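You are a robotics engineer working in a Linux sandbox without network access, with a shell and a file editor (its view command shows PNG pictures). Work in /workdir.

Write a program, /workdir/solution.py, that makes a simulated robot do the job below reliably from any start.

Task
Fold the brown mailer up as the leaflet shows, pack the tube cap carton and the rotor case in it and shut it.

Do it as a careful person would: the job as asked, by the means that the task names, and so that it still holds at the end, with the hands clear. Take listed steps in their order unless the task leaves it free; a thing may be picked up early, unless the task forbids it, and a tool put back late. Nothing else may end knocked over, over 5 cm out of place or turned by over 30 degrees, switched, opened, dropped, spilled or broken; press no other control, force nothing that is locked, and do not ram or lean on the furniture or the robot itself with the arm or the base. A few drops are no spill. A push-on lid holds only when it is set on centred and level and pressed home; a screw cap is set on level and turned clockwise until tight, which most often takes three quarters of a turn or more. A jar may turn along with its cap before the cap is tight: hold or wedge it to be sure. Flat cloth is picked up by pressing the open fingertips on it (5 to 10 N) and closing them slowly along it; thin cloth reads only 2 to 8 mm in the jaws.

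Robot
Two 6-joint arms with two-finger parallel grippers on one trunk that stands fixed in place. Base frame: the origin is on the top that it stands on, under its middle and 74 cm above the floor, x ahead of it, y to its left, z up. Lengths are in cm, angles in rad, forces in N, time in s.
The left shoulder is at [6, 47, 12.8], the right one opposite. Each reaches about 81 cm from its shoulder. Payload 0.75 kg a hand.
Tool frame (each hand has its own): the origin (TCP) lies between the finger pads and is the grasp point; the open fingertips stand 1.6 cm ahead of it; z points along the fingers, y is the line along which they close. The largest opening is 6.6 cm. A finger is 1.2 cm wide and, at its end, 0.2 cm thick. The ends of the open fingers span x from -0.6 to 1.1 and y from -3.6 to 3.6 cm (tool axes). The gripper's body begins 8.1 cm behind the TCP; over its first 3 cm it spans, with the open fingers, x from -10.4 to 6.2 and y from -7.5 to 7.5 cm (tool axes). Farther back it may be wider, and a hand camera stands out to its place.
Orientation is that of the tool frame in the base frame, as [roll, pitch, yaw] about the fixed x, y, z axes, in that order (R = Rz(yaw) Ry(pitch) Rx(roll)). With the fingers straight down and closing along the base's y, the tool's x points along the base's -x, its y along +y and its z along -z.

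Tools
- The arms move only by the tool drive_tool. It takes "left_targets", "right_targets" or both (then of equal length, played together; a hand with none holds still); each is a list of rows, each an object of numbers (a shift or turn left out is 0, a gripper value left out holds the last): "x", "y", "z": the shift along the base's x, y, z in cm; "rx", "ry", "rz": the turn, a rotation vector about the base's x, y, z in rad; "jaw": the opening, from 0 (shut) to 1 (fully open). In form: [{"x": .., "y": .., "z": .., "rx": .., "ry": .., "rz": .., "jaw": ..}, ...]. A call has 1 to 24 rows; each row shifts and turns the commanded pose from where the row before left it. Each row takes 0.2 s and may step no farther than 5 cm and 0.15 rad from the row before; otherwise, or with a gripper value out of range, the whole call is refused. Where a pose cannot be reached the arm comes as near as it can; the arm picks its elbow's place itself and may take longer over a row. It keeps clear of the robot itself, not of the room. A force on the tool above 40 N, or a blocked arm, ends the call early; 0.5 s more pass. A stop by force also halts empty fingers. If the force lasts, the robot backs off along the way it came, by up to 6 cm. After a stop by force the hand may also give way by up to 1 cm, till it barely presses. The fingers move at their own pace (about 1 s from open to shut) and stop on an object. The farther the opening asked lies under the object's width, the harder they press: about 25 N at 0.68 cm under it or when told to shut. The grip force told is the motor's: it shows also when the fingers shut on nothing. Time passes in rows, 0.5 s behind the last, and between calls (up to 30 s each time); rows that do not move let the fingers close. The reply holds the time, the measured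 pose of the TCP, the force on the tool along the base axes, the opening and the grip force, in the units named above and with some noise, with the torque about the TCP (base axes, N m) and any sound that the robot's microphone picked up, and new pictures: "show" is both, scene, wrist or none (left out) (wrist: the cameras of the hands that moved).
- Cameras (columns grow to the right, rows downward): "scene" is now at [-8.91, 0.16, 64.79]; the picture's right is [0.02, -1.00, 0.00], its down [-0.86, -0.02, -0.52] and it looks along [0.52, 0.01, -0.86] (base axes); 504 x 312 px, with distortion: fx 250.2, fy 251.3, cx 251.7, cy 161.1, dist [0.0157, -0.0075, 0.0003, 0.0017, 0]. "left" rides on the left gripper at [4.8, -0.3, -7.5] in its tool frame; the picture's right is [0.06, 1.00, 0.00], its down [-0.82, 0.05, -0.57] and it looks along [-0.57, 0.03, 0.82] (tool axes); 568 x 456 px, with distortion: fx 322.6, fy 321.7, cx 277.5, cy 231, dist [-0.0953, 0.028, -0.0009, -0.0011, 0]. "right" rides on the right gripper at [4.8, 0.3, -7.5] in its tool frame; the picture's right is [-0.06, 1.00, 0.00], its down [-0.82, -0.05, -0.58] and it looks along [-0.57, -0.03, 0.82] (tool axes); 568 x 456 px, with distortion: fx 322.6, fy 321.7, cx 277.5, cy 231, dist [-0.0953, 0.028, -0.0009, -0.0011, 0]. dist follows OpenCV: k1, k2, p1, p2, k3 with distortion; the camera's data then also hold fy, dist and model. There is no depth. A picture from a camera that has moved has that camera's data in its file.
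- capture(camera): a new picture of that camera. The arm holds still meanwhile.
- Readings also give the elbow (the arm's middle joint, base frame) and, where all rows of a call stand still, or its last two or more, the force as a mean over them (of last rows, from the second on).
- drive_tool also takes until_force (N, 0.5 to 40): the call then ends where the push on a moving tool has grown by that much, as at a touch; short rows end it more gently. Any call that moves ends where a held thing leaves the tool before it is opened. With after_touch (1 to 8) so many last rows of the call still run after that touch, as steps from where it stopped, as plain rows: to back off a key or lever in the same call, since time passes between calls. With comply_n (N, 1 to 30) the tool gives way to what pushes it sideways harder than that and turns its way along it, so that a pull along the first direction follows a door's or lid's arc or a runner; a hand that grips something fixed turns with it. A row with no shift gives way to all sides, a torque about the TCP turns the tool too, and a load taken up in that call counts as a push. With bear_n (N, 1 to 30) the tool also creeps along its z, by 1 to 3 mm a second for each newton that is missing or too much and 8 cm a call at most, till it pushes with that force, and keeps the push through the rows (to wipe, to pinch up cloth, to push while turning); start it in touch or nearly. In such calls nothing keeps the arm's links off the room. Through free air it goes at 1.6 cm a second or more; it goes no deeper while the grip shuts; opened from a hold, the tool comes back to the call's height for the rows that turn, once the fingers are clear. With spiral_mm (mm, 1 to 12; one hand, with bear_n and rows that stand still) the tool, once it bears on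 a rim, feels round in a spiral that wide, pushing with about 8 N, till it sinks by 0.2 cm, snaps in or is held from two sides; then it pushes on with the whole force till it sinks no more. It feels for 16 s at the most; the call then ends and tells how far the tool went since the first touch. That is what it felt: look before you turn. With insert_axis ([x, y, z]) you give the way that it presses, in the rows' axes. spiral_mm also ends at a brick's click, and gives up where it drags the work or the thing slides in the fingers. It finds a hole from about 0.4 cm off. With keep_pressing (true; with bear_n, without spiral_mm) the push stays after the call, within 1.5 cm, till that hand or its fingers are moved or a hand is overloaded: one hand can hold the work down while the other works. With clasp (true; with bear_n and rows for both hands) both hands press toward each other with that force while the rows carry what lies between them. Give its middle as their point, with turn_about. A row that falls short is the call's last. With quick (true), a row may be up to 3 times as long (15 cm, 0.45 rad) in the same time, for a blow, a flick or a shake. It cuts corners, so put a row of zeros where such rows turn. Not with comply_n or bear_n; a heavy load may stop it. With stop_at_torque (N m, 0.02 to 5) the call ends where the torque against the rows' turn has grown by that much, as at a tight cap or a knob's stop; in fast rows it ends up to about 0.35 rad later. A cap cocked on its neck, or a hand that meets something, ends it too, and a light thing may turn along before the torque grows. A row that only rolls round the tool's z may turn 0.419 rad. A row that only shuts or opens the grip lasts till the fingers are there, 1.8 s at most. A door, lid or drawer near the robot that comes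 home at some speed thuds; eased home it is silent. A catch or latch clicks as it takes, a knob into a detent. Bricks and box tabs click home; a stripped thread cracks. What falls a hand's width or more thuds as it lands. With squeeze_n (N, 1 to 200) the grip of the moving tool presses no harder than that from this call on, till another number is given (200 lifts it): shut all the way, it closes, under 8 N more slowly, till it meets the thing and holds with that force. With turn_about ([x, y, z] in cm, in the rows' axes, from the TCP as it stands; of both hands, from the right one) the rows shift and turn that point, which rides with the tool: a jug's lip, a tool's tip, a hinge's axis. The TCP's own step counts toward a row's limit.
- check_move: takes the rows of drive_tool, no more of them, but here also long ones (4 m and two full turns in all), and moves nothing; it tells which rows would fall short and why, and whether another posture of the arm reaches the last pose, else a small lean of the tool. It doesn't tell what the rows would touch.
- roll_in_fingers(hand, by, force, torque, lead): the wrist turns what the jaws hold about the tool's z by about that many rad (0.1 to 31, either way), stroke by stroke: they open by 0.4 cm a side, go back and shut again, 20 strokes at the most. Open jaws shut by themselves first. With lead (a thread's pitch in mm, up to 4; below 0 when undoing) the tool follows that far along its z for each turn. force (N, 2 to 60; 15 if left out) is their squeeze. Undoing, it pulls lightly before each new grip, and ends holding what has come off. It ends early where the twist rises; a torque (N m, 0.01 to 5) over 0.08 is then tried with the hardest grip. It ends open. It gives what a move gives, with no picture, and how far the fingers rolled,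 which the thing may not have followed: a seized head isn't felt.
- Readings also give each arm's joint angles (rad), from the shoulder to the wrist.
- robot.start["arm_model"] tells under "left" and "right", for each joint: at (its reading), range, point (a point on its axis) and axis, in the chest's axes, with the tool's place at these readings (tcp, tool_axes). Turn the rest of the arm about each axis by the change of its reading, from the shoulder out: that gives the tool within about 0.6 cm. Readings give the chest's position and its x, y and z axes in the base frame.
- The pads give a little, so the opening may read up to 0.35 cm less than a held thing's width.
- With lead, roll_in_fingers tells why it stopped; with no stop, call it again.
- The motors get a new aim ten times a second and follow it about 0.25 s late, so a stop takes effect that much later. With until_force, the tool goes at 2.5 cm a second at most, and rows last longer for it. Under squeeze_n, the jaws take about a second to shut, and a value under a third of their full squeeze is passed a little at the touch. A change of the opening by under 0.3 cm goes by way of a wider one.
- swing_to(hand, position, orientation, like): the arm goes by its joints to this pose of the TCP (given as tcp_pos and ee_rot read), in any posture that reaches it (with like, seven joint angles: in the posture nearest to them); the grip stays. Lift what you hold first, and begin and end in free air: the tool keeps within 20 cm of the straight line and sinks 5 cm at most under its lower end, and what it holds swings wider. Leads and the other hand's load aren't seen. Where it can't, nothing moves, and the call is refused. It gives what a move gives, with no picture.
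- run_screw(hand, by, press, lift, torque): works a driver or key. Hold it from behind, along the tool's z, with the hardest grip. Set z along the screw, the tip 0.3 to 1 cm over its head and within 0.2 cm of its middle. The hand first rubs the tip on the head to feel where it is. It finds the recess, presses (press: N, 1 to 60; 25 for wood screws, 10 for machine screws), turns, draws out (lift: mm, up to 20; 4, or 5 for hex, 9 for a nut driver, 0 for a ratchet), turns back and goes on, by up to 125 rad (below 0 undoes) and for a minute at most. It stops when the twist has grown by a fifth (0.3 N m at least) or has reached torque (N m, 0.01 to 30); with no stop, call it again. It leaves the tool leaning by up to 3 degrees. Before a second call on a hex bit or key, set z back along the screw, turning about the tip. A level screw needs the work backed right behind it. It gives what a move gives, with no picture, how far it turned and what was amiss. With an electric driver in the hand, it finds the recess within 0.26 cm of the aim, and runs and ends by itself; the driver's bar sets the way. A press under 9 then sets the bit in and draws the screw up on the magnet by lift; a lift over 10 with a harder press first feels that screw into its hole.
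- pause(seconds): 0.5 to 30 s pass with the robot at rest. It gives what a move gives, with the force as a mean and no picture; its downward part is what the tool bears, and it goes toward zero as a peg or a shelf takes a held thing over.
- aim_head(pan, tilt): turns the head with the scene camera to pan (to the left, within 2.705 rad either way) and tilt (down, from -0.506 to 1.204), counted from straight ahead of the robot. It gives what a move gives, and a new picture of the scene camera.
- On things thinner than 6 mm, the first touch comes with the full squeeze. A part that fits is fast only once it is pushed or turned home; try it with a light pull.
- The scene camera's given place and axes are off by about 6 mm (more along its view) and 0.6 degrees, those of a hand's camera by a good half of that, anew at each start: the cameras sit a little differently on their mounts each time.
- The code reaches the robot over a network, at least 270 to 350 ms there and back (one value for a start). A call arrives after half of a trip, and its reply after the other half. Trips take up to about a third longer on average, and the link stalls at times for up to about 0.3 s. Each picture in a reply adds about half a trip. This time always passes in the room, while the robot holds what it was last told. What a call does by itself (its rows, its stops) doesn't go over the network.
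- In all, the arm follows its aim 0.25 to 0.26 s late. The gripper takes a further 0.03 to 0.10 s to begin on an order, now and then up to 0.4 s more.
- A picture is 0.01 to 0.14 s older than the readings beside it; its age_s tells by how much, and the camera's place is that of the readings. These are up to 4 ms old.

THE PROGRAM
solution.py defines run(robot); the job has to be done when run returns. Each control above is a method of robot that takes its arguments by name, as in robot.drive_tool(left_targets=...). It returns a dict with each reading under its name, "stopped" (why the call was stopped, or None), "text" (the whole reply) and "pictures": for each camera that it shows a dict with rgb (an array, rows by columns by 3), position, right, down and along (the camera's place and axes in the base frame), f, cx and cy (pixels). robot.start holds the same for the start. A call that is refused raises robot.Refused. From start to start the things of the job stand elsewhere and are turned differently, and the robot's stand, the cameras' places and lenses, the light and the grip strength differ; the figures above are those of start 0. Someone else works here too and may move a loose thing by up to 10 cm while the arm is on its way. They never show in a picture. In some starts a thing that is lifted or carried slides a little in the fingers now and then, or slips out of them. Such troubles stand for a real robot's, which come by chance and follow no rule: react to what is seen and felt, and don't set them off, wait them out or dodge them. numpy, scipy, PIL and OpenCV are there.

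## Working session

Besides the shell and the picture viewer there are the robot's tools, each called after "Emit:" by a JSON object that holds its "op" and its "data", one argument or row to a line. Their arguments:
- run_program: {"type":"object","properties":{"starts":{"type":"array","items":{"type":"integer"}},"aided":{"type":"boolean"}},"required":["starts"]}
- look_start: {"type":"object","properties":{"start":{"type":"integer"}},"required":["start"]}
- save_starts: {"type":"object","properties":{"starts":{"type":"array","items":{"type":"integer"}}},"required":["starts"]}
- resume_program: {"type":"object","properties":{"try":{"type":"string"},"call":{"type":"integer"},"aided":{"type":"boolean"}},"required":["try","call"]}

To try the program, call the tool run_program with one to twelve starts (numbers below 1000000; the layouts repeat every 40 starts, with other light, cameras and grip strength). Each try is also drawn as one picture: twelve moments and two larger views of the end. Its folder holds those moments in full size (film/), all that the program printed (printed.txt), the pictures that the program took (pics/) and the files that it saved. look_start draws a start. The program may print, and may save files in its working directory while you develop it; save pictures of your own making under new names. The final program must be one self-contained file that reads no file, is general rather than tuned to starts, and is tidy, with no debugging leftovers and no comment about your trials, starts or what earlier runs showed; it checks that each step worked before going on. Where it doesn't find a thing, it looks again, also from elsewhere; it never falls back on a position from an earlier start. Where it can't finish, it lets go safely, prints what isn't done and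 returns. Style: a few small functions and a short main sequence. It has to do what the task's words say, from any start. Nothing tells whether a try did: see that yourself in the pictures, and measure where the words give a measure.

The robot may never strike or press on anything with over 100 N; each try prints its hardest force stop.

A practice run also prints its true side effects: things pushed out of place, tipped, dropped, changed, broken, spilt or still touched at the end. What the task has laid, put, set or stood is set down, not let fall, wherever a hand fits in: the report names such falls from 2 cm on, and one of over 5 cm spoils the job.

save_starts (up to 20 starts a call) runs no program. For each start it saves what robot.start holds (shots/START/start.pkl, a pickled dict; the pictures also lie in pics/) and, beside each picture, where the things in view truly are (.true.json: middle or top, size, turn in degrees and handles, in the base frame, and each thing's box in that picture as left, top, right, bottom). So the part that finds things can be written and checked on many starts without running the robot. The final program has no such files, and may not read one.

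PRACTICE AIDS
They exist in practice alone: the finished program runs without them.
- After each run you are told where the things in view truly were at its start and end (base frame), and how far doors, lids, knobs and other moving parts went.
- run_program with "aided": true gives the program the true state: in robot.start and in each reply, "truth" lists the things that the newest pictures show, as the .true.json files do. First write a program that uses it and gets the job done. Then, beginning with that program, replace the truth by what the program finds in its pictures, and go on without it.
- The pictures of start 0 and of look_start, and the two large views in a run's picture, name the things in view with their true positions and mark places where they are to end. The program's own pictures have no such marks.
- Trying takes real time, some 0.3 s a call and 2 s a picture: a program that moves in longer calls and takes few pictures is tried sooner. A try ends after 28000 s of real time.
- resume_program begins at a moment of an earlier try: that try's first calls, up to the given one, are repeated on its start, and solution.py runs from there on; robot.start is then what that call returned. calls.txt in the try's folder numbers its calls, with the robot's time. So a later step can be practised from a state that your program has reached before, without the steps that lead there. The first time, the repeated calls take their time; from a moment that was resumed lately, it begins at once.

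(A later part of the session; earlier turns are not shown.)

View /workdir/runs/093_start125/film.png

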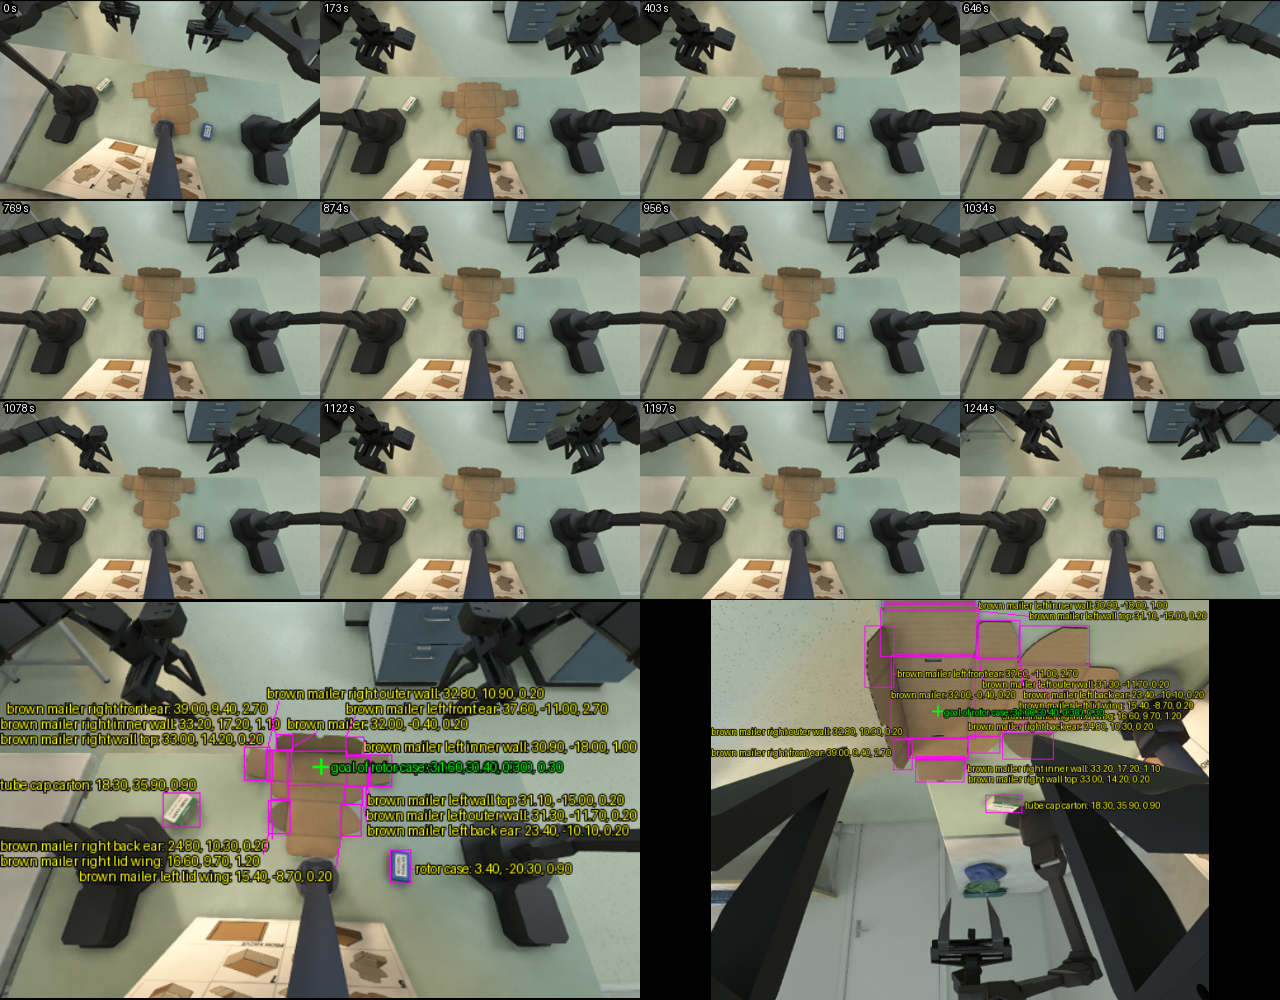

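```bash
cd /workdir; cat src/6_steps.py; cat src/8_main.py
```

```text
# ---------------------------------------------------------------- the steps

FLAT_X, LIFTING_X, UPRIGHT_X = 22, 31.8, 25.5  # the mailer's middle before, while and after its lid is lifted
LOOKOUT = (29, 21, 19, 0, 30, 0)
CALIBRATION_POSES = [LOOKOUT, (25, 16, 16, -29, 35, 117), (18, 21, 12, -24, 29, 83), (15, 17, 12, 39, -9, 7),
                     (18, 18, 10, 22, 46, -124), (15, 15, 10, -27, 20, -88), (25, 22, 10, 19, 38, 134)]


def calibrate(job):
    """Find the mailer, and from its outline the true poses of the cameras and the hands."""
    job.call('aim_head', pan=0, tilt=1.15)
    for _ in range(3):
        if job.sight.calibrate(job.look_from(*pose) for pose in CALIBRATION_POSES):
            break
    else:
        raise Trouble('the flat mailer was not found')
    for hand, arm in job.arms.items():
        arm.offsets = job.sight.errors[CAMERA_SLOTS[hand]][:6]
        arm.q = arm.q + arm.offsets
    job.survey()


def square_up(job, slack):
    """Drag the mailer to where the work on it is within reach, in strokes if it has far to turn."""
    box = job.box
    x = UPRIGHT_X if box['back'] > 45 else LIFTING_X if box['front'] > 61 else FLAT_X
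    slack = 7 if box['lid'] > 20 else 1 if x == LIFTING_X else slack
    for _ in range(6):
        heading = box.state['heading'] = wrap(box['heading'])
        half_raised = any(20 < box[f'{side} outer'] < 80 for side in SIDE)
        if half_raised or max(abs(heading) / 4, abs(box['x'] - x), abs(box['y'])) < slack:
            return
        stroke, yaw = np.clip(heading, -64, 64), np.clip(heading, -32, 32) - heading
        hands = ['right'] if box.latched('left') else list(SIDE)
        for hand in hands:
            if box.latched('left'):
                pinch_front(job, hand)
            else:
                spot = [min(0, 29.5 - max(x, box['x'])), (10 if yaw else 11.5) * SIDE[hand], 0.3]
                hold(job, hand, turn(Z, yaw) @ spot, turn(Z, yaw) @ lean(20, 20 * SIDE[hand], SIDE[hand] * U), 0, 8)
        drag(job, hands, x if stroke == heading else min(box['x'], 14), heading - stroke)
        for hand in hands:
            release(job, hand, 3 * box.latched('left'))
        job.survey()
    raise Trouble('the mailer does not come to its place')


def crease_inner_wall(job, hand):
    s = SIDE[hand]
    crease(job, hand, np.array([2.5, 20.5 * s, 0]), s * V, 5.58, -s, 47)
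    job.box.set(hand, inner=20)


def crease_front_wall(job, hand):
    crease(job, hand, np.array([11.14, -3, 0]), U, 5.75, 1, 51, squeeze=10.5)
    job.box.set(front=19)


def fold_front_wall(job, hand):
    """Card springs back, so each fold is taken well past upright, and more than once."""
    scoop(job, hand, 'front', Hinge([5.16, -3, HALF_CARD], U), 5.84, 50, 1, slant=20)
    carry(job, hand, 'front', [135, 80, 135, 80, 135, 78], -6 * Z)
    release(job, hand, 3)


def crease_wing(job, hand):
    crease(job, hand, np.array([-16.8, 12.1, 0]), V, 4.9, -1, 43)
    job.box.set(hand, wing=18)


def fold_back_wall(job, hand):
    """Lift the lid by its wing, which brings the back wall up, and bend the lid back out of the way."""
    holder, wall, lying = OTHER[hand], PANELS['back'][1], job.box['back'] < 45
    if lying:
        hold(job, holder, [-1.9, 0, 0.3], lean(22, 0, V), OPEN)
    if job.box['back'] < 15:
        scoop(job, hand, 'left wing', Hinge([-16.5, 7.2, HALF_CARD], V), 4.9, 43, 1, slant=-5, wrist=-1)
        carry(job, hand, 'left wing', [(25, 0, 22)], 3 * wall.normal(25))
    else:
        pinch(job, hand, 'left wing', (-16.5, 10), [sin(5), -cos(5), 0], 1, wrist=-1)
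    if lying:
        carry(job, hand, 'left wing', [(55, 0, 8)], 3 * wall.normal(55))
        drag(job, [holder, hand], UPRIGHT_X + 1)
        carry(job, hand, 'left wing', [(85, 0, 0), (42, 0, 0)], [3 * U, 0 * U])
        release(job, holder, distance=7, then=2 * U - 5 * V + 3 * Z)
    hold(job, holder, [1.3, -13.3, 0.3], lean(0, -42, -U), 5)
    carry(job, hand, 'left wing', [(70, 0, 0), (128, 0, 0), (135, -45, 0), (152, -70, 0), (76, -30, 0)],
          [3 * U - 3 * Z, -4 * Z, -2.5 * U - 11 * Z, -2.5 * U - 9 * Z, -Z])
    release(job, hand, 3, 4.5, then=5 * U + 4 * Z)
    release(job, holder)


def fold_ears(job, hand):
    s = SIDE[hand]
    hold_side(job, OTHER[hand])
    for wall, way, slant in (('back', -1, 26), ('front', 1, 12)):
        ear = f'{hand} {wall} ear'
        if job.box[ear] < 65:
            pinch(job, hand, ear, (8 * way, 11.6 * s), [-way * cos(slant), -s * sin(slant), 0], -s * way)
            carry(job, hand, ear, [146, 82, 146, 82, 146, 86])
            release(job, hand, 2.5, then=5 * Z + 5 * s * V)
    release(job, OTHER[hand])


def raise_side(job, hand):
    """Stand the side wall up, then grip it lower down to break the stiff crease along its top."""
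    s, inner = SIDE[hand], f'{hand} inner'
    wall = Hinge([1.5, 8.33 * s, HALF_CARD], s * V)
    hold_side(job, OTHER[hand])
    if sum(job.box[fold] for fold in lineage(inner)) < 35:
        scoop(job, hand, inner, Hinge([2, 14.92 * s, HALF_CARD], s * V), 5.58, 50, -s)
    else:
        pinch(job, hand, inner, (2, 18.2 * s), -s * V, -s, jaw=4)
    carry(job, hand, inner, [(45, 0, 30), (90, 0, 20), (46, 0, 20)], [2 * wall.normal(45), -2 * s * V, 0 * Z])
    release(job, hand, 4.6, 4, then=0 * Z)
    angle = job.box[f'{hand} outer']
    job.move(hand, Goal(wall.at(angle, 13, 1.1), wall.hand(angle, -s)), Goal(wall.at(angle, 6.14, 1.1), stride=1))
    job.move(hand, Goal(wall.at(angle, 6.14, 0.6), jaw=2.5, stride=0.2),
             Goal(wall.at(angle, 6.14), jaw=0.3, stride=0.2), wait=0)
    job.grip(hand, most=1.0)
    job.box.set(hand, top=0, inner=0)
    carry(job, hand, inner, [(29, 52, 0), (9, 121, 0), (45, 58, 0)], [-wall.normal(29), -2 * wall.normal(9), 0 * Z])
    release(job, hand, 4.6, 7, then=2 * Z)
    job.box.set(hand, outer=37, top=52, inner=16)
    release(job, OTHER[hand])


def ear_grip(box, side):
    """The goal that sets two fingertips on the sloping top edges of this side's ears."""
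    s = SIDE[side]
    front, back = box.on(f'{side} front ear', 9.64, 12 * s), box.on(f'{side} back ear', -9.64, 12 * s)
    return Goal((front + back) / 2, lean(0, 24 * s, s * U), min(OPEN, front[0] - back[0] - 0.2))


def draw_walls_up(job, hand):
    """Pull the two ears under this hand together, which stands the front and back walls upright."""
    box, goals = job.box, []
    start = box['front'], box['back'], box[f'{hand} front ear'], box[f'{hand} back ear'], 5
    for front, back, front_ear, back_ear, force in np.linspace(start, (92, 90, 96, 96, 10), 9):
        box.set(front=front, back=back)
        box.set(hand, front_ear=front_ear, back_ear=back_ear)
        goals.append(ear_grip(box, hand)._replace(force=-force * Z))
    job.move(hand, *goals)
    box.set(hand, front_ear=80, back_ear=80)


def straddle(box, side, outer, top, inner, radius, tilt, play):
    """The goal with one fingertip on the inner wall and the other one outside the outer wall."""
    s = SIDE[side]
    box.set(side, outer=outer, top=top, inner=inner)
    wall, axes = PANELS[f'{side} outer'][1], lean(0, tilt * s, V)
    point, across = box.on(f'{side} inner', 0, s * (14.92 + radius), -HALF_CARD), s * axes[:, 1]
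    jaw = min(OPEN, (wall.at(outer, 0, -HALF_CARD) - point) @ wall.normal(outer) / (across @ wall.normal(outer)) + play)
    return Goal(point + across * jaw / 2, axes, jaw)


def between(stages, count):
    """Evenly spaced rows from each stage to the next."""
    return [row for start, end in zip(stages, stages[1:]) for row in np.linspace(start, end, count + 1)[1:]]


def roll_side(job, hand):
    """Roll the inner wall over the ears and press its tab into the slot."""
    box, s, holder = job.box, SIDE[hand], OTHER[hand]
    braced, clicks = not box.latched(holder), job.clicks
    if braced:
        grip = ear_grip(box, holder)
        job.approach(holder, grip._replace(point=grip.point + 5 * Z), folds=['front', 'back'])
        grip = ear_grip(box, holder)
        job.move(holder, grip._replace(point=grip.point + 0.8 * Z), grip._replace(force=-4 * Z, stride=0.3))
    else:
        hold_side(job, holder)
    stages = [(box[f'{hand} outer'], box[f'{hand} top'], box[f'{hand} inner'], 3.5, 55, 2.2),
              (55, 66, 20, 3.5, 55, 2.2), (63, 66, 22, 3.6, 47, 0.4), (88, 66, 26, 4, 28, 0), (91, 80, 30, 4, 25, 0),
              (91, 85, 55, 4, 20, 0), (91, 85, 72, 4.2, 10, 0), (91, 80, 92, 4.6, 0, 0)]
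    first = straddle(box, hand, *stages[0])
    job.approach(hand, first._replace(point=first.point + 2 * s * V + 4 * Z))
    job.move(hand, Goal(first.point + 1.2 * s * V), *[straddle(box, hand, *row) for row in between(stages[:4], 6)])
    if braced:
        draw_walls_up(job, holder)
    job.move(hand, *[straddle(box, hand, *row) for row in between(stages[3:], 6)])
    box.set(hand, outer=90, top=90, inner=90)
    latch(job, hand, clicks)
    release(job, holder, distance=7)


def latch(job, hand, clicks):
    """Squeeze the double wall, rock it and stroke it down till its tab clicks home, then press its top level."""
    s = SIDE[hand]
    foot, ridge = np.array([0, 8 * s, 1.5]), np.array([0, 7.9 * s, 6.2])
    rocking = [Goal(axes=lean(0, -8 * s, V), force=-8 * Z), Goal(axes=lean(0, -16 * s, V), force=-8 * Z)]
    stroking = [Goal(foot, lean(0, 0, V), 1.6), Goal(foot + 1.5 * Z), Goal(jaw=0), Goal(), Goal(),
                Goal(foot, force=-22 * Z, stride=0.3)]
    for goals, squeeze in (([Goal(foot, lean(0, 0, V), 0, -3 * Z, 1)], FULL_SQUEEZE), (rocking[:1], FULL_SQUEEZE),
                           (rocking[1:], FULL_SQUEEZE), (stroking, 11), (rocking, FULL_SQUEEZE)):
        if job.clicks == clicks:
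            job.move(hand, *goals, wait=3, squeeze_n=squeeze)
    job.move(hand, Goal(foot, lean(0, 0, V), 1.5), Goal(jaw=3), Goal(foot + 7 * Z), wait=0, squeeze_n=FULL_SQUEEZE)
    job.move(hand, Goal(jaw=0), Goal(ridge + 0.8 * Z), Goal(ridge, force=-4 * Z, stride=0.3), Goal(force=-12 * Z),
             wait=2)
    release(job, hand, distance=3)


def fold_flap(job, hand):
    hold_front(job, OTHER[hand])
    pinch(job, hand, 'flap', (-24, 5), [sin(15), -cos(15), 0], 1, jaw=5, distance=10, wrist=-1)
    carry(job, hand, 'flap', [128, 66])
    release(job, hand, 2.5, 9, then=3 * V)
    release(job, OTHER[hand], 3)


def fold_wing(job, hand):
    """Turn the wing a little by hand, then push it round and squeeze it flat against the lid."""
    box, s, wing = job.box, SIDE[hand], f'{hand} wing'
    hinge = Hinge([-15.5, 7.2 * s, HALF_CARD], s * V)

    def behind(angle, gap=0.):
        yaw, (rotation, shift) = np.interp(angle, [0, 110], [35, 0]), box.place('lid')
        across = hinge.normal(-yaw)
        point = hinge.at(angle, 3.8, -np.interp(angle, [40, 110], [0.35, 0.15]) - gap)
        jaw = max(0, point[2] + np.interp(angle, [80, 130], [1, 0]))
        axes = tool(-hinge.along(-yaw) + tan(25) * U, s * across)
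        return Goal(rotation @ (point - jaw / 2 * across) + shift, rotation @ axes, jaw)

    hold_front(job, OTHER[hand])
    if box[wing] < 14:
        pinch(job, hand, wing, (-16.8, 10.3 * s), [cos(27), -s * sin(27), 0], s, jaw=4)
        carry(job, hand, wing, [50, 21])
        release(job, hand, 2.5, 6, then=6 * s * V)
        job.play({hand: job.to_post(hand, *LOOKOUT)}, 0)
    first = behind(box[wing], 1.5)
    job.approach(hand, first._replace(point=first.point - 3.5 * first.axes[:, 2]), wrist=-1, folds=lineage(wing))
    job.move(hand, behind(box[wing], 1.5), *map(behind, np.linspace(box[wing], 170, 18)))
    job.move(hand, *map(behind, np.linspace(160, 90, 7)), wait=0)
    box.set(hand, wing=95)
    release(job, hand, distance=5, then=2 * s * V + 4 * Z)
    release(job, OTHER[hand], 3)


def open_lid(job, hand):
    """Take a lid whose flap has missed the mailer back, and bend the flap anew."""
    s, slant = SIDE[hand], np.interp(job.box['lid'] + job.box['flap'], [100, 125], [15, 0])
    pinch(job, hand, 'flap', (-24, 5 * s), [sin(slant), -s * cos(slant), 0], -s, jaw=5, distance=10)
    carry(job, hand, 'flap', [(-45, 128), (-12, 66)])
    release(job, hand, 2.5, 9, then=3 * s * V)
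    job.play({hand: job.to_post(hand, *LOOKOUT)}, 0)


# The angles of the back wall, the lid, the flap and the hand while the lid shuts, and the rear finger's gap to it.
CLOSING = [(88, 0, 72, 0, 1.3), (89, 25, 84, 0, 1.3), (89, 40, 103, 8, 0.8), (89, 48, 121, 20, 0.1),
           (89, 60, 124, 30, 0.1), (89, 70, 117, 32, 0.1)]


def lid_axes(hand, tilt):
    return lean(tilt, 8 * SIDE[hand], U - 0.2 * SIDE[hand] * V)


def tuck_flap(job, hand):
    """Bring the lid over with one finger behind it, while the other one steers the flap inside the front wall."""
    box = job.box

    def steer(back, lid, flap, tilt, play):
        box.set(back=back, lid=lid, flap=flap)
        axes, outside = lid_axes(hand, tilt), -box.place('lid')[0][:, 2]
        point, across = box.on('flap', -24.2, SIDE[hand], -HALF_CARD), axes[:, 1]
        jaw = np.clip(((point - box.on('lid', -18, 0, -HALF_CARD)) @ outside - play) / (across @ outside), 2.5, OPEN)
        return Goal(point - jaw / 2 * across, axes, jaw, np.clip(lid / 50, 0, 1) * (-2 * U - 4.5 * Z))

    if box['lid'] > 10:
        open_lid(job, hand)
    first = steer(box['back'], box['lid'], box['flap'], -5, 1.3)
    job.approach(hand, Goal(first.point - 6 * first.axes[:, 2], first.axes, first.jaw), folds=['lid', 'flap'])
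    stages = [(box['back'], box['lid'], box['flap'], -5, 1.3), *[row for row in CLOSING if row[1] > box['lid'] + 8]]
    job.move(hand, *[steer(*row) for row in [stages[0], *between(stages, 7)]])
    if job.lag(hand)[2] > 1:
        raise Trouble('the flap did not go in')


def shut_lid(job, hand):
    """Press the lid home with one fingertip, and the front wall against the flap with the other one."""
    box, s, holder = job.box, SIDE[hand], OTHER[hand]

    def press(lid, tilt, jaw, down, back):
        axes = lid_axes(hand, tilt)
        point = box.on('lid', -17.8, s, -HALF_CARD, {'lid': lid}) + jaw / 2 * axes[:, 1]
        return Goal(point, axes, jaw, -down * Z - back * U)

    hold(job, holder, [0, -7.9 * s, 6.2], lean(0, -48 * s, V), 0, force=15)
    if box['lid'] < 70:
        tuck_flap(job, hand)
        start = 70, 32, job.arms[hand].jaw, 4, 0
    else:
        start = 60, 8, 5.6, 0, 0
        job.approach(hand, press(*start)._replace(point=press(*start).point + 4 * Z))
    stages = [start, (73, 8, 5.6, 4, 0), (92, 8, 5.6, 4, 0), (92, 10, 5.2, 10, 0), (92, 20, 4, 5, 0),
              (92, 20, 3.8, 4, 7), (92, 20, 4, 4, 0), (92, 10, 5.4, 3, 0)]
    job.move(hand, *[press(*row) for row in between(stages, 5)])
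    box.set(lid=90, flap=90)
    release(job, hand)
    release(job, holder)


# ---------------------------------------------------------------- the job

# What to do, with which hand or item, and how far it must leave the folds bent at least (0: only measure).
STEPS = [
    *[(crease_inner_wall, hand, named(hand, inner=13)) for hand in SIDE],
    (crease_front_wall, 'right', named(front=13)),
    (fold_front_wall, 'right', named(front=62)),
    (crease_wing, 'left', named(left_wing=12)),
    (fold_back_wall, 'left', named(back=65, lid=-20, left_wing=0)),
    *[(fold_ears, hand, named(hand, back_ear=65, front_ear=65, wing=0)) for hand in SIDE],
    *[step for hand in SIDE for step in ((raise_side, hand, named(hand, outer=25, top=30, inner=0)),
                                         (roll_side, hand, named(hand, outer=80, top=0, inner=0)))],
    (fold_flap, 'left', named(flap=50)),
    *[(fold_wing, hand, named(hand, wing=80)) for hand in SIDE],
    *[(pack, name, {}) for name in SIZES],
    (shut_lid, 'right', named(lid=83, front=86, flap=0)),
]


def let_go(job):
    """Set down what the hands carry, open them and draw them back."""
    for hand, arm in job.arms.items():
        try:
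            while arm.jaw == 0 and job.width(hand) > 3 and job.pose(hand)[0][2] > 1 and job.lag(hand)[2] < 0.6:
                job.move(hand, Goal(job.pose(hand)[0] - 0.6 * Z))
            release(job, hand, min(OPEN, job.width(hand) + 2), 3)
        except Trouble as trouble:
            print(f'The {hand} hand could not draw back: {trouble}.')


def attempt(job, step, subject, least):
    """Do one step and check it by eye; where it goes wrong, let go, look again and repeat it."""
    for slack in np.repeat([1.5, 1], 5):
        before, complaint = dict(job.box.state), None
        try:
            if job.box['back'] < 45:
                make_room(job)
            square_up(job, slack)
            step(job, subject)
            job.survey(list(least))
        except Trouble as trouble:
            complaint = trouble
            let_go(job)
            job.box.state.update({fold: before[fold] for fold in FOLDS})
            job.survey(list(least))
        bent = all(job.box[fold] * np.sign(angle) >= abs(angle) for fold, angle in least.items())
        if bent and (least or not complaint):
            return
        print(f'{step.__name__} ({subject}): {complaint or "it did not take"}.')
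    raise Trouble(f'{step.__name__} ({subject}) keeps failing')


def run(robot):
    job, remaining = Job(robot), list(STEPS)
    try:
        calibrate(job)
        while remaining:
            attempt(job, *remaining[0])
            remaining.pop(0)
        print('The mailer is folded, packed and shut.')
    except Trouble as trouble:
        let_go(job)
        print(f'Stopped: {trouble}. Not done:', ', '.join(f'{step.__name__} ({what})' for step, what, _ in remaining))
```

```bash
cd /workdir; cat tools/rebuild.py; cat /tmp/r090.py; head -130 runs/093_start125/calls.txt | cut -c1-160
```

```text
"""Rebuild replies from the pictures of an unaided run; calibrate offline. Use: exec, then Run(folder, start)."""
import sys,glob,json,pickle,os
from PIL import Image
exec(''.join(open(f).read() for f in sorted(glob.glob('/workdir/src/[0-9]*.py'))))
class Run:
    def __init__(s,folder,start):
        s.d=folder; S=pickle.load(open(f'/workdir/shots/{start}/start.pkl','rb')); s.mount={}
        for h in SIDE:
            L=S['pictures'][h]; p,R=read_pose(S,h); A=Rotation.from_matrix(np.column_stack([L[k] for k in ('right','down','along')])).as_matrix()
            s.mount[h]=((np.array(L['position'])-p)@R, R.T@A)
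        s.both=sorted(int(os.path.basename(f)[:3]) for f in glob.glob(folder+'/pics/*_scene.png') if os.path.exists(f.replace('_scene','_left')))
    def reply(s,n):
        r={'pictures':{}}
        for c in ('left','right','scene'):
            f=f'{s.d}/pics/{n:03d}_{c}'
            if not os.path.exists(f+'.png'): continue
            j=f+'.json' if os.path.exists(f+'.json') else f'{s.d}/pics/001_scene.json'
            L=json.load(open(j)); L['rgb']=np.array(Image.open(f+'.png').convert('RGB')); r['pictures'][c]=L
            if c in SIDE:
                A=Rotation.from_matrix(np.column_stack([L[k] for k in ('right','down','along')])).as_matrix()
                R=A@s.mount[c][1].T; p=np.array(L['position'])-R@s.mount[c][0]
                q=inverse(c,p,R,1)
                if q is None: q=inverse(c,p,R,-1)
                r.update({f'{c}_tcp_pos':p,f'{c}_ee_rot':Rotation.from_matrix(R).as_euler('xyz'),f'{c}_joint angles':np.insert(q,2,0)})
        return r
    def calibrate(s):
        s.box=Mailer(); s.sight=Sight(s.box)
        return s.sight.calibrate(s.sight.views(s.reply(n)) for n in s.both[1:8])
exec(open('/workdir/tools/rebuild.py').read())
np.set_printoptions(precision=2,suppress=True)
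for S in map(int,sys.argv[1:]):
    R=Run(f'/workdir/runs/090_start{S}',S); R.calibrate()
    fs=sorted(int(os.path.basename(f)[:3]) for f in glob.glob(R.d+'/pics/*_scene.png'))
    only=[n for n in fs if n not in R.both and n>100]
    b=R.box
    for s in SIDE: b.set(s,outer=90,top=90,inner=90,front_ear=90,back_ear=90,wing=95)
    b.set(x=25.5,y=-.5,heading=0,front=90,back=88,lid=-25,flap=65)
    for n in only:
        before=max(k for k in R.both if k<n); after=min(k for k in R.both if k>n)
        out=[]
        for k in (before,after):
            v=R.sight.views(R.reply(k)); R.sight.follow(v,['lid','left wing','right wing'] if k==before else []);R.sight.refit(v,['lid','left wing','right wing','flap'],.5)
            out.append(' '.join(f'{b[k]:5.1f}' for k in ('x','y','heading'))+' | '+' '.join(f'{b[k]:4.0f}' for k in ('back','lid','left wing','right wing')))
        print(S,n,'  -> '.join(out),flush=True)
1 1.4 s aim_head
2 3.9 s swing_to
3 6.5 s swing_to
4 9.0 s drive_tool
5 14.3 s drive_tool
6 17.2 s drive_tool
7 22.3 s drive_tool
8 27.6 s drive_tool
9 32.1 s drive_tool
10 38.0 s drive_tool
11 45.8 s drive_tool
12 48.5 s drive_tool
13 51.0 s drive_tool
14 54.4 s drive_tool
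15 58.4 s drive_tool
16 61.1 s drive_tool
17 64.0 s drive_tool
18 66.7 s drive_tool
19 69.2 s drive_tool
20 70.7 s drive_tool
21 72.2 s drive_tool
22 74.7 s drive_tool
23 77.2 s drive_tool
24 79.3 s drive_tool
25 84.4 s drive_tool
26 87.1 s drive_tool
27 88.7 s drive_tool
28 90.0 s drive_tool
29 96.1 s drive_tool
30 98.2 s drive_tool
31 99.7 s drive_tool
32 105.8 s drive_tool
33 107.8 s drive_tool
34 109.3 s drive_tool
35 115.4 s drive_tool
36 121.1 s drive_tool
37 122.5 s drive_tool
38 125.2 s drive_tool
39 129.7 s drive_tool
40 132.3 s drive_tool
41 135.7 s drive_tool
42 140.6 s drive_tool
43 143.3 s drive_tool
44 145.0 s drive_tool
45 146.3 s drive_tool
46 152.4 s drive_tool
47 158.3 s drive_tool
48 159.8 s drive_tool
49 162.5 s drive_tool
50 166.8 s drive_tool
51 169.4 s drive_tool
52 172.8 s drive_tool
53 177.2 s drive_tool
54 179.9 s drive_tool
55 181.5 s drive_tool
56 182.8 s drive_tool
57 188.9 s drive_tool
58 195.1 s drive_tool
59 196.8 s drive_tool
60 199.8 s drive_tool
61 202.6 s drive_tool
62 205.2 s drive_tool
63 208.6 s drive_tool
64 212.7 s drive_tool
65 214.9 s drive_tool
66 216.9 s drive_tool
67 223.0 s drive_tool
68 228.7 s drive_tool
69 234.4 s drive_tool
70 237.9 s drive_tool
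71 240.7 s drive_tool
72 243.2 s drive_tool
73 245.8 s drive_tool
74 249.2 s drive_tool
75 253.2 s drive_tool
76 255.9 s drive_tool
77 258.8 s drive_tool
78 261.6 s drive_tool
79 264.9 s drive_tool
80 266.4 s drive_tool
81 267.8 s drive_tool
82 270.3 s drive_tool
83 272.8 s drive_tool
84 274.8 s drive_tool
85 280.0 s drive_tool
86 282.7 s drive_tool
87 284.4 s drive_tool
88 285.7 s drive_tool
89 291.8 s drive_tool
90 293.9 s drive_tool
91 295.3 s drive_tool
92 301.5 s drive_tool
93 303.5 s drive_tool
94 305.0 s drive_tool
95 311.1 s drive_tool
96 313.2 s drive_tool
97 314.7 s drive_tool
98 320.8 s drive_tool
99 326.5 s drive_tool
100 327.8 s drive_tool
101 330.4 s drive_tool
102 335.0 s drive_tool
103 338.9 s drive_tool
104 342.2 s drive_tool
105 346.0 s drive_tool
106 348.7 s drive_tool
107 351.8 s drive_tool
108 354.5 s drive_tool
109 356.4 s drive_tool
110 357.8 s drive_tool
111 359.3 s drive_tool
112 361.8 s drive_tool
113 364.3 s drive_tool
114 366.4 s drive_tool
115 371.4 s drive_tool
116 374.1 s drive_tool
117 375.8 s drive_tool
118 377.1 s drive_tool
119 383.1 s drive_tool
120 388.8 s drive_tool
121 390.2 s drive_tool
122 392.9 s drive_tool
123 397.4 s drive_tool
124 399.9 s drive_tool
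125 403.2 s drive_tool
126 408.0 s drive_tool
127 410.7 s drive_tool
128 412.4 s drive_tool
129 413.6 s drive_tool
130 416.2 s drive_tool
```

```bash
cd /workdir; cat src/2_sight.py; cat src/5_skills.py
```

```text
# ---------------------------------------------------------------- seeing

# What each camera's given pose may be off by: joint offsets, then shift and turn on its mount.
WRIST_DOUBT = np.r_[np.radians([1, 1, 1, 2.5, 2.5, 2.5]), [0.3] * 3, np.radians([0.4] * 3)]
CAMERA_DOUBT = np.r_[WRIST_DOUBT, WRIST_DOUBT, [0.7] * 3, np.radians([0.7] * 3)]
CAMERA_SLOTS = {'left': slice(0, 12), 'right': slice(12, 24), 'scene': slice(24, 30)}
PICTURE_DOUBT = np.r_[[0.04] * 3, np.radians([0.1] * 3)]
CARD_TINT = np.array([0.22, 0.37])  # the least log(red / green) and log(red / blue) of card, beyond the table's
MOVED_BY = np.array([[True] * 3 + [fold in lineage(name) for fold in FOLDS] for name in PANELS])


def sample(image, pixels):
    """The image's values at these pixels, zero outside it."""
    flat = pixels.reshape(-1, pixels.shape[-2], 2).astype(np.float32)
    return cv2.remap(image, flat, None, cv2.INTER_LINEAR).reshape(pixels.shape[:-1] + image.shape[2:])


class View:
    """One picture, told apart into card, bright background and the dark robot."""

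    def __init__(self, camera, reply, errors, table):
        self.camera, self.lens = camera, reply['pictures'][camera]
        self.rgb = self.lens['rgb'].astype(np.float32)
        origin = np.array(self.lens['position'], float)
        axes = Rotation.from_matrix(np.column_stack([self.lens[k] for k in ('right', 'down', 'along')])).as_matrix()
        self.mount = origin, axes
        if camera in SIDE:
            self.q = read_joints(reply, camera)
            place, rotation = read_pose(reply, camera)
            self.mount = (origin - place) @ rotation, rotation.T @ axes
        self.correct(errors)
        smooth = cv2.GaussianBlur(self.rgb, (0, 0), 0.8) + 6
        self.tint = np.log(smooth[..., :1] / smooth[..., 1:])
        self.light = smooth[..., 1] / np.percentile(smooth[::4, ::4, 1], 90)
        if camera not in table:
            table[camera] = self.table_tint()
        self.classify(table[camera])

    def classify(self, reference):
        """Take the tints from this reference on, and tell the card from the background by them."""
        self.tint = self.tint - reference
        redder, warmer = np.moveaxis(self.tint, -1, 0)
        self.card = np.float32((warmer > np.interp(self.light, [0.6, 0.78], [0.21, 0.28]))
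                               & (redder > np.interp(warmer, [0.25, 0.4], [0.09, 0.03])))
        self.clear = (1 - self.card) * (self.light > np.select([warmer < -0.07, redder < 0.03], [0.55, 0.27], 0.42))

    def table_tint(self):
        """The colour of the table, which is the greenest of the bright things at its level."""
        pixels = self.project(grid(np.arange(-5, 30), np.arange(-40, 40), [0]))
        tints = sample(self.tint, pixels)[self.shows(pixels) & (sample(self.light, pixels) > 0.6)]
        return np.median(tints[tints[:, 0] < np.percentile(tints[:, 0], 10) + 0.06], axis=0)

    def card_tints(self, edges):
        """The tints that show where the mailer is believed to be, and could be its own."""
        return self.tint[(self.silhouette(edges) > 0) & (self.light > 0.45) & np.all(self.tint > CARD_TINT / 2, axis=2)]

    def correct(self, errors):
        """Put the camera where these errors say it is, and note how each of them moves it."""
        error = errors[CAMERA_SLOTS[self.camera]]
        origin, axes = self.mount
        twists = []
        if self.camera in SIDE:
            place, rotation, points, joints = chain(self.camera, self.q + error[:6])
            origin, axes = place + rotation @ origin, rotation @ axes
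            twists = [np.hstack([joints, np.cross(points, joints)])]
        self.origin, self.axes = origin + axes @ error[-6:-3], axes @ spin(error[-3:])
        self.twists = np.vstack(twists + [np.hstack([0 * axes, axes.T]),
                                          np.hstack([axes.T, np.cross(self.origin, axes.T)])])

    def project(self, points):
        """The pixels of points in the base frame; far outside the picture for those behind the lens."""
        seen = (points - self.origin) @ self.axes
        x, y = (np.clip(seen[..., i] / np.maximum(seen[..., 2], 1), -3, 3) for i in (0, 1))
        k1, k2, p1, p2, _ = self.lens['dist']
        r2 = x * x + y * y
        gain = 1 + k1 * np.minimum(r2, 2) + k2 * np.minimum(r2, 2) ** 2
        column = self.lens['f'] * (x * gain + 2 * p1 * x * y + p2 * (r2 + 2 * x * x)) + self.lens['cx']
        row = self.lens['fy'] * (y * gain + 2 * p2 * x * y + p1 * (r2 + 2 * y * y)) + self.lens['cy']
        return np.where(seen[..., 2:] > 1, np.stack([column, row], -1), -1e5)

    def shows(self, pixels, margin=2):
        return np.all((pixels > margin) & (pixels < np.array(self.rgb.shape[1::-1]) - 1 - margin), axis=-1)

    def silhouette(self, edges):
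        mask = np.zeros(self.card.shape, np.uint8)
        slabs = [np.vstack([points + HALF_CARD * normal, points - HALF_CARD * normal]) for points, _, normal in edges]
        for pixels in np.split(self.project(np.vstack(slabs)), np.cumsum([len(slab) for slab in slabs])[:-1]):
            pixels = pixels[pixels[:, 0] > -1e4]
            if len(pixels) > 2:
                cv2.fillConvexPoly(mask, cv2.convexHull((pixels * 8).astype(np.int32)), 1, shift=3)
        return mask

    def cover(self, edges):
        """How many square cm of card, and of background, show where the mailer is believed to be."""
        mask = self.silhouette(edges)
        scale = (norm(20 * U - self.origin) / self.lens['f']) ** 2
        return np.array([cv2.mean(kind, mask)[0] for kind in (self.card, self.clear)]) * cv2.countNonZero(mask) * scale

    def outline(self, edges):
        """The edge points that stand against the background: place, pixel, outward direction and panel."""
        points, directions = (np.vstack([edge[i] for edge in edges] * 2) for i in (0, 1))
        panels = np.concatenate([[i] * len(edge[0]) for i, edge in enumerate(edges)] * 2)
        normals = np.array([edge[2] for edge in edges])[panels] * HALF_CARD
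        pixels = self.project(points)
        along = self.project(points + 0.1 * directions) - pixels
        length = norm(along, axis=1, keepdims=True)
        outward = along[:, ::-1] * [1, -1] / (length + 1e-9) * np.repeat([1, -1], len(points) // 2)[:, None]
        points = points + normals * np.sign(np.sum((self.project(points + normals) - pixels) * outward, 1))[:, None]
        pixels = self.project(points)
        beyond = sample(self.silhouette(edges), pixels[:, None] + np.array([[2.5], [4], [7]]) * outward[:, None])
        free = ~beyond.any(1) & (length[:, 0] > 0.12) & self.shows(pixels, 8)
        return points[free], pixels[free], outward[free], panels[free]

    def find_edges(self, pixels, outward, reach):
        """How far outward from each pixel the card truly ends, and whether it was seen to."""
        steps = np.arange(-int(reach.max()) - 8, int(reach.max()) + 9.)
        lines = pixels[:, None] + steps[:, None] * outward[:, None]
        aside = 1.5 * outward[:, None, ::-1] * [1, -1]
        colour = sum(sample(self.rgb, lines + k * aside) for k in (-1, 0, 1)) / 3
        contrast = norm(np.gradient(colour, axis=1), axis=2)
        inside = np.roll(uniform_filter1d(sample(self.card, lines), 5, axis=1), 3, 1)
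        outside = np.roll(uniform_filter1d(sample(self.clear, lines), 5, axis=1), -4, 1)
        peak = (contrast >= np.roll(contrast, 1, 1)) & (contrast > np.roll(contrast, -1, 1))
        near = abs(steps) <= reach[:, None]
        score = contrast * (peak & near & (inside > 0.35) & (outside > 0.85)) / (1 + (steps / reach[:, None]) ** 2)
        rows, best = np.arange(len(pixels)), np.clip(score.argmax(1), 1, len(steps) - 2)
        before, top, after = (contrast[rows, best + k] for k in (-1, 0, 1))
        return steps[best] + 0.5 * (before - after) / (before - 2 * top + after - 1e-6), score.max(1) > 3

    def misfit(self, edges):
        """By how many pixels the outline mostly misses the card's edge."""
        _, pixels, outward, _ = self.outline(edges)
        if len(pixels) < 8:
            return np.inf
        offset, seen = self.find_edges(pixels, outward, np.full(len(pixels), 25.))
        return np.median(abs(offset[seen])) if seen.sum() > 5 else np.inf


class Sight:
    """A Kalman filter for the cameras' errors and the mailer's state, fed with the mailer's outline."""

    def __init__(self, box):
        self.box, self.table = box, {}
        self.slots = {name: len(CAMERA_DOUBT) + i for i, name in enumerate(box.state)}
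        self.errors = self.covariance = None

    def views(self, reply):
        """The reply's pictures, with the scene camera's last."""
        return [View(camera, reply, self.errors, self.table) for camera in sorted(reply['pictures'])]

    def doubt(self, names, amount):
        for name in names:
            self.covariance[self.slots[name], self.slots[name]] += amount ** 2

    def doubt_place(self, amount):
        self.doubt('xy', amount)
        self.doubt(['heading'], 4 * amount)

    def evidence(self, view, narrowing):
        """The normal equations that one picture gives for the whole state."""
        points, pixels, outward, panels = view.outline(self.box.edges())
        if len(points) < 8:
            return 0 * self.covariance, 0 * self.covariance[0]
        slope = np.stack([np.sum((view.project(points + 0.01 * axis) - pixels) * outward, 1) for axis in (U, V, Z)], 1)
        wrench = 100 * np.hstack([np.cross(points, slope), slope])
        rows = np.zeros((len(points), len(self.covariance)))
        rows[:, CAMERA_SLOTS[view.camera]] = -wrench @ view.twists.T
        rows[:, len(self.errors):] = wrench @ self.box.twists().T * MOVED_BY[panels]
        noise = np.hypot(0.7, 0.05 * norm(wrench[:, 3:], axis=1))
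        spread = np.sqrt(np.sum(rows @ self.covariance * rows, 1))
        reach = np.minimum(3 * spread, 60) * narrowing + 3 * noise
        offset, seen = view.find_edges(pixels, outward, reach)
        weight = seen / (noise ** 2 + (reach - 3 * noise) ** 2 / 9) / (1 + (offset / (0.4 * reach)) ** 2)
        shake = wrench @ view.twists[-6:].T * PICTURE_DOUBT
        weighted = weight[:, None] * shake
        left = rows.T * weight - rows.T @ weighted @ np.linalg.solve(np.eye(6) + shake.T @ weighted, weighted.T)
        return left @ rows, left @ offset

    def fit(self, views):
        """Bring the estimate into line with the mailer's outline in these pictures."""
        prior = now = np.r_[self.errors, list(self.box.state.values())]
        for narrowing in (1, 0.7, 0.45, 0.25, 0.12, 0.05, 0, 0):
            for view in views:
                view.correct(self.errors)
            information, pull = map(sum, zip(*[self.evidence(view, narrowing) for view in views]))
            gain = np.eye(len(now)) + self.covariance @ information
            now = now + np.linalg.solve(gain, self.covariance @ pull + prior - now)
            self.errors = now[:len(self.errors)]
            self.box.state.update(zip(self.box.state, now[len(self.errors):]))
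        self.covariance = np.linalg.solve(gain, self.covariance)

    def agreement(self, views):
        """The share of card among what shows where the mailer is believed to be."""
        card, clear = sum(view.cover(self.box.edges()) for view in views)
        return (card + 40) / (card + clear + 40)

    def scan(self, views, name, values, caution=0):
        """Give one entry of the state that of these values which covers the most card."""
        believed, scores = self.box[name], {}
        for value in [believed, *values]:
            self.box.state[name] = value
            edges = self.box.edges()
            card, clear = sum(view.cover(edges) for view in views)
            scores[value] = card - clear - caution * (clear + 0.3 * min(abs(value - believed), 30))
        self.box.state[name] = max(scores, key=scores.get)
        return max(scores.values())

    def settle(self, views, strides=(2, 1, 0.5)):
        """Shift and turn the estimate till it covers the card."""
        for stride in strides:
            for name, size in (('x', stride), ('y', stride), ('heading', 4 * stride)):
                score = self.scan(views, name, self.box[name] + size * np.array([-1, 1]))
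        return score

    def locate(self, views, headings=range(-180, 180, 12)):
        """Search the whole table for a place where the mailer covers more card than it does now."""
        box, scene = self.box, views[-1]
        pixels = scene.project(grid(np.arange(-20, 61), np.arange(-30, 31), [0]).reshape(81, 61, 3))
        seen = sample(scene.card - scene.clear, pixels)
        found, guesses = [(self.settle(views) + 10, box['x'], box['y'], box['heading'])], []
        for heading in headings:
            box.set(x=20, y=0, heading=heading)
            shape = sample(scene.silhouette(box.edges()), pixels).astype(np.float32)
            match = cv2.filter2D(seen, -1, shape, borderType=cv2.BORDER_CONSTANT)[24:57, 10:51]
            x, y = np.unravel_index(match.argmax(), match.shape)
            guesses.append((match.max(), x + 4., y - 20., heading))
        for _, x, y, heading in sorted(guesses)[-4:]:
            box.set(x=x, y=y, heading=heading)
            found.append((self.settle(views), box['x'], box['y'], box['heading']))
        box.set(**dict(zip(('x', 'y', 'heading'), max(found)[1:])))
        self.doubt_place(1.5)

    def calibrate(self, shots):
        """Learn the cameras' errors from several sets of views of the flat blank; tell whether they agree."""
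        self.table, self.errors = {}, np.zeros(len(CAMERA_DOUBT))
        self.covariance = np.diag(np.r_[CAMERA_DOUBT, np.zeros(len(self.box.state))] ** 2)
        shots = list(shots)
        wrists, scene = [view for shot in shots for view in shot[:-1]], shots[-1][-1]
        self.locate([scene])
        self.fit([scene])
        for views in zip(*shots):  # a sunlit table looks warmer than it is, which card in the shade gives away
            tints = np.vstack([CARD_TINT, *(view.card_tints(self.box.edges()) for view in views)])
            excess = np.minimum(np.percentile(tints, 15, axis=0) - CARD_TINT, 0)
            self.table[views[0].camera] += excess
            for view in views:
                view.classify(excess)
        self.fit(wrists)
        misfits = [view.misfit(self.box.edges()) for view in wrists]
        return np.median(misfits) < 2 and sorted(misfits)[-2] < 5

    def refit(self, views, folds, amount):
        """Fit the mailer alone, with a doubt of `amount` cm in its place and most of all in these folds."""
        self.covariance = 0 * self.covariance
        self.doubt_place(amount)
        self.doubt(['front', 'back', 'lid', 'flap', 'left wing', 'right wing'], 3 * amount)
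        self.doubt(folds, 12 * amount)
        self.fit(views)

    def follow(self, views, folds):
        """Measure the mailer after a step that may have moved it, and left these folds at any angle."""
        box, believed, lost, found = self.box, dict(self.box.state), self.agreement(views) < 0.88, {}
        for share in (1, 0.5) if lost and folds else (1,):
            box.state.update(believed, **{name: share * believed[name] for name in folds})
            if lost:
                self.locate(views, believed['heading'] + np.arange(-60, 61, 12))
            for _ in range(2):
                for name in folds:
                    self.scan(views, name, np.arange(-48, 130, 6), caution=1)
                score = self.settle(views)
            found[score + 50 * share] = dict(box.state)
        box.state.update(found[max(found)])
        self.refit(views, folds, 0.5)
        for side in SIDE:
            if self.box.latched(side):
                self.box.set(side, outer=90, top=90, inner=90, front_ear=90, back_ear=90)

    def glance(self, views, folds):
        if self.agreement(views) < 0.62:
            raise Trouble('the mailer is not where it was')
        self.refit(views, folds, 0.25)


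# ---------------------------------------------------------------- handling the card

CARD_FRICTION = 0.7
ARM_STIFFNESS = 3.5  # N per cm, sideways


def hold(job, hand, spot, axes, jaw, force=12):
    """Press the mailer down with the fingertips."""
    spot = np.array(spot, float)
    job.approach(hand, Goal(spot + 7 * Z, axes, jaw), TIP - 0.6 * np.sign(axes[2, 0]) * U)
    job.move(hand, Goal(spot + 1.2 * Z), Goal(spot, force=-4 * Z, stride=0.4), Goal(force=-force * Z))
    if abs(job.lag(hand)[2]) > 0.55:
        raise Trouble(f'the {hand} hand did not come down on the card')


def release(job, hand, jaw=None, distance=5, then=5 * Z):
    """Let go where the hand has got to, and draw it back along its fingers."""
    point, axes = job.pose(hand, measured=True)
    back = point - distance * axes[:, 2]
    job.move(hand, Goal(point, axes), Goal(jaw=jaw), Goal(back), Goal(back + then, stride=3), wait=0,
             squeeze_n=FULL_SQUEEZE)


def drag(job, hands, x, heading=0):
    """Slide the mailer to the robot's centre line with the hands that hold it."""
    box, there = job.box, Mailer()
    there.set(x=x, heading=heading)
    points, axes = zip(*map(job.pose, hands))
    forces = np.array([job.arms[hand].force for hand in hands])

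    def slide(target, pulls):
        start, plans = np.array([box['x'], box['y'], box['heading']]), {hand: [] for hand in hands}
        for place in np.linspace(start, target, 3 + int(norm((target - start) * [1, 1, 0.25])))[1:]:
            box.set(**dict(zip(('x', 'y', 'heading'), place)))
            for hand, *pose, force in zip(hands, points, axes, forces + pulls):
                arm = job.arms[hand]
                plans[hand].append((job.joints(hand, *pose, np.sign(arm.q[4])), force, arm.jaw))
        job.play(plans)
        return np.array([box.axes @ job.lag(hand) for hand in hands]) * [1, 1, 0]

    target, ways = np.array([x, 0, heading]), there.to_base(points) - box.to_base(points)
    pulls = CARD_FRICTION * (-forces[:, 2:]).clip(0) * ways / norm(ways, axis=1, keepdims=True).clip(1)
    lags = slide(target, pulls)
    if abs(lags).max() > 0.6:
        lags = slide(target, pulls - ARM_STIFFNESS * lags)
    slide(target + lags.mean(0), 0)


def crease(job, hand, edge, outward, length, flip, fold, squeeze=9.5):
    """Start a fold: one fingertip holds the card down while the other one lifts its edge."""
    jaw, press = min(OPEN, length + 0.9), -1.48 * squeeze * Z
    spot = edge - (jaw - 0.66) * outward + 0.3 * Z

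    def tilted(angle):
        return turn(np.cross(outward, Z), angle) @ tool(-Z, -flip * outward)

    # Touching down with each fingertip in turn tells the tilt at which the outer one is as low as it can be.
    job.approach(hand, Goal(spot + 5 * Z, tilted(-5.5), jaw), TIP + flip * jaw / 2 * V)
    job.move(hand, Goal(spot + Z), Goal(spot, force=-5 * Z, stride=0.4), wait=2)
    point, axes = job.pose(hand, measured=True)
    job.move(hand, Goal(axes=tilted(1), force=-8 * Z), wait=2)
    step = point[2] - flip * jaw * axes[2, 1] - job.pose(hand, measured=True)[0][2]
    level = np.degrees(step / jaw) - 0.2
    # The width of the grip tells how far from the crease the inner fingertip stands.
    for tries_left in (3, 2, 1, 0):
        job.move(hand, Goal(spot, tilted(level), force=press), wait=0)
        job.grip(hand, length - 0.9, jaw + 0.2, press, squeeze)
        miss = job.width(hand) - length + 0.02
        if abs(miss) < 0.13 or not tries_left:
            break
        above, spot = spot + 0.5 * Z, spot + 0.7 * miss * outward
        job.move(hand, Goal(jaw=jaw, force=-8 * Z), Goal(above), Goal(spot + 0.5 * Z))
    job.arms[hand].tip = TIP + flip * job.width(hand) / 2 * V
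    spot = job.pose(hand)[0] + job.lag(hand) * [1, 1, 0]
    # The edge is likeliest to slip off the finger while the crease first gives, so that part goes slowly.
    angles = np.r_[0.6, 1.5, 3:11:2.5, 12:26, 27:fold + 1:4]
    job.move(hand, *[Goal(spot, tilted(level + angle), force=press) for angle in angles])
    job.move(hand, Goal(jaw=min(OPEN, job.width(hand) + 0.5), force=0.7 * press), Goal(spot + 0.3 * Z),
             Goal(spot + 2 * Z - 1.5 * tilted(fold)[:, 2]), Goal(spot + 8 * Z, tilted(20)),
             wait=0, squeeze_n=FULL_SQUEEZE)


def scoop(job, hand, panel, hinge, length, angle, flip, slant=0, wrist=1):
    """Get one finger under a barely raised panel, with the hand at `angle`, and pinch it up to that angle."""
    axes = hinge.hand(angle, flip, slant)

    def entry(back):
        under_edge = hinge.at(job.box[panel], length, -HALF_CARD) - 0.45 * hinge.normal(angle)
        depth = min(2.3, (under_edge[2] - 0.15 - 0.2 * cos(angle)) / sin(angle) - 0.6 * abs(sin(slant)))
        jaw = depth * tan(angle - job.box[panel]) + 1.5
        point = under_edge - depth * hinge.along(angle) + jaw / 2 * hinge.normal(angle)
        return Goal(point - back * axes[:, 2], axes, jaw), depth / cos(angle - job.box[panel])

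    def squeezed(fold):
        gap = depth * sin(angle - fold)
        point = hinge.at(fold, length - depth) - gap / 2 * hinge.normal(angle)
        return Goal(point, jaw=gap + 0.3, force=-2 * Z * (fold > job.box[panel]), stride=1)

    job.approach(hand, entry(4)[0], wrist=wrist, folds=[panel])
    inside, depth = entry(0)
    job.move(hand, entry(3)[0], inside._replace(stride=1))
    job.move(hand, *map(squeezed, np.linspace(job.box[panel], angle, 6)), wait=0)
    job.box.state[panel] = angle
    job.grip(hand, force=-2 * Z)


def pinch(job, hand, panel, spot, fingers, flip, jaw=3.2, distance=7, wrist=1):
    """Take a raised panel between the jaws; `spot` and `fingers` are given on the flat blank."""
    def at(back):
        axes = job.box.place(panel)[0] @ tool(fingers, flip * Z)
        return Goal(job.box.on(panel, *spot) - back * axes[:, 2], axes, jaw)

    job.approach(hand, at(distance), wrist=wrist, folds=lineage(panel))
    job.move(hand, at(distance - 1), at(0), wait=0)
    job.grip(hand)


def carry(job, hand, panel, stages, forces=0 * Z):
    """Move the hand that grips a panel so that its innermost folds pass through these stages."""
    box, stages = job.box, np.reshape(stages, (len(stages), -1))
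    folds = lineage(panel)[-stages.shape[1]:]
    (point, axes), (rotation, shift) = job.pose(hand), box.place(panel)
    point, axes = (point - shift) @ rotation, rotation.T @ axes
    last, goals = np.r_[[box[fold] for fold in folds], job.arms[hand].force @ box.axes], []
    for stage in np.hstack([stages, np.broadcast_to(forces, (len(stages), 3))]):
        for between in np.linspace(last, stage, 2 + int(abs(stage - last)[:-3].max() / 6.2))[1:]:
            box.state.update(zip(folds, between))
            rotation, shift = box.place(panel)
            goals.append(Goal(rotation @ point + shift, rotation @ axes, force=between[-3:]))
        last = stage
    job.move(hand, *goals)
    if job.width(hand) < 0.1:
        raise Trouble(f'the {panel} slipped out of the {hand} hand')


def hold_side(job, hand):
    """Hold the mailer by this hand's side: on the flat wall, or on top of the finished one."""
    s = SIDE[hand]
    if job.box.latched(hand):
        hold(job, hand, [0, 7.9 * s, 6.2], lean(0, 35 * s, s * U), 6)
    else:
        hold(job, hand, [0, 11.5 * s, 0.3], lean(0, 30 * s, s * U), OPEN)


def pinch_front(job, hand):
    s = SIDE[hand]
    pinch(job, hand, 'front', (9, 2.8 * s), [-cos(35), -s * sin(35), 0], -s, jaw=3)


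def hold_front(job, hand):
    pinch_front(job, hand)
    carry(job, hand, 'front', [91], -8 * Z)
```

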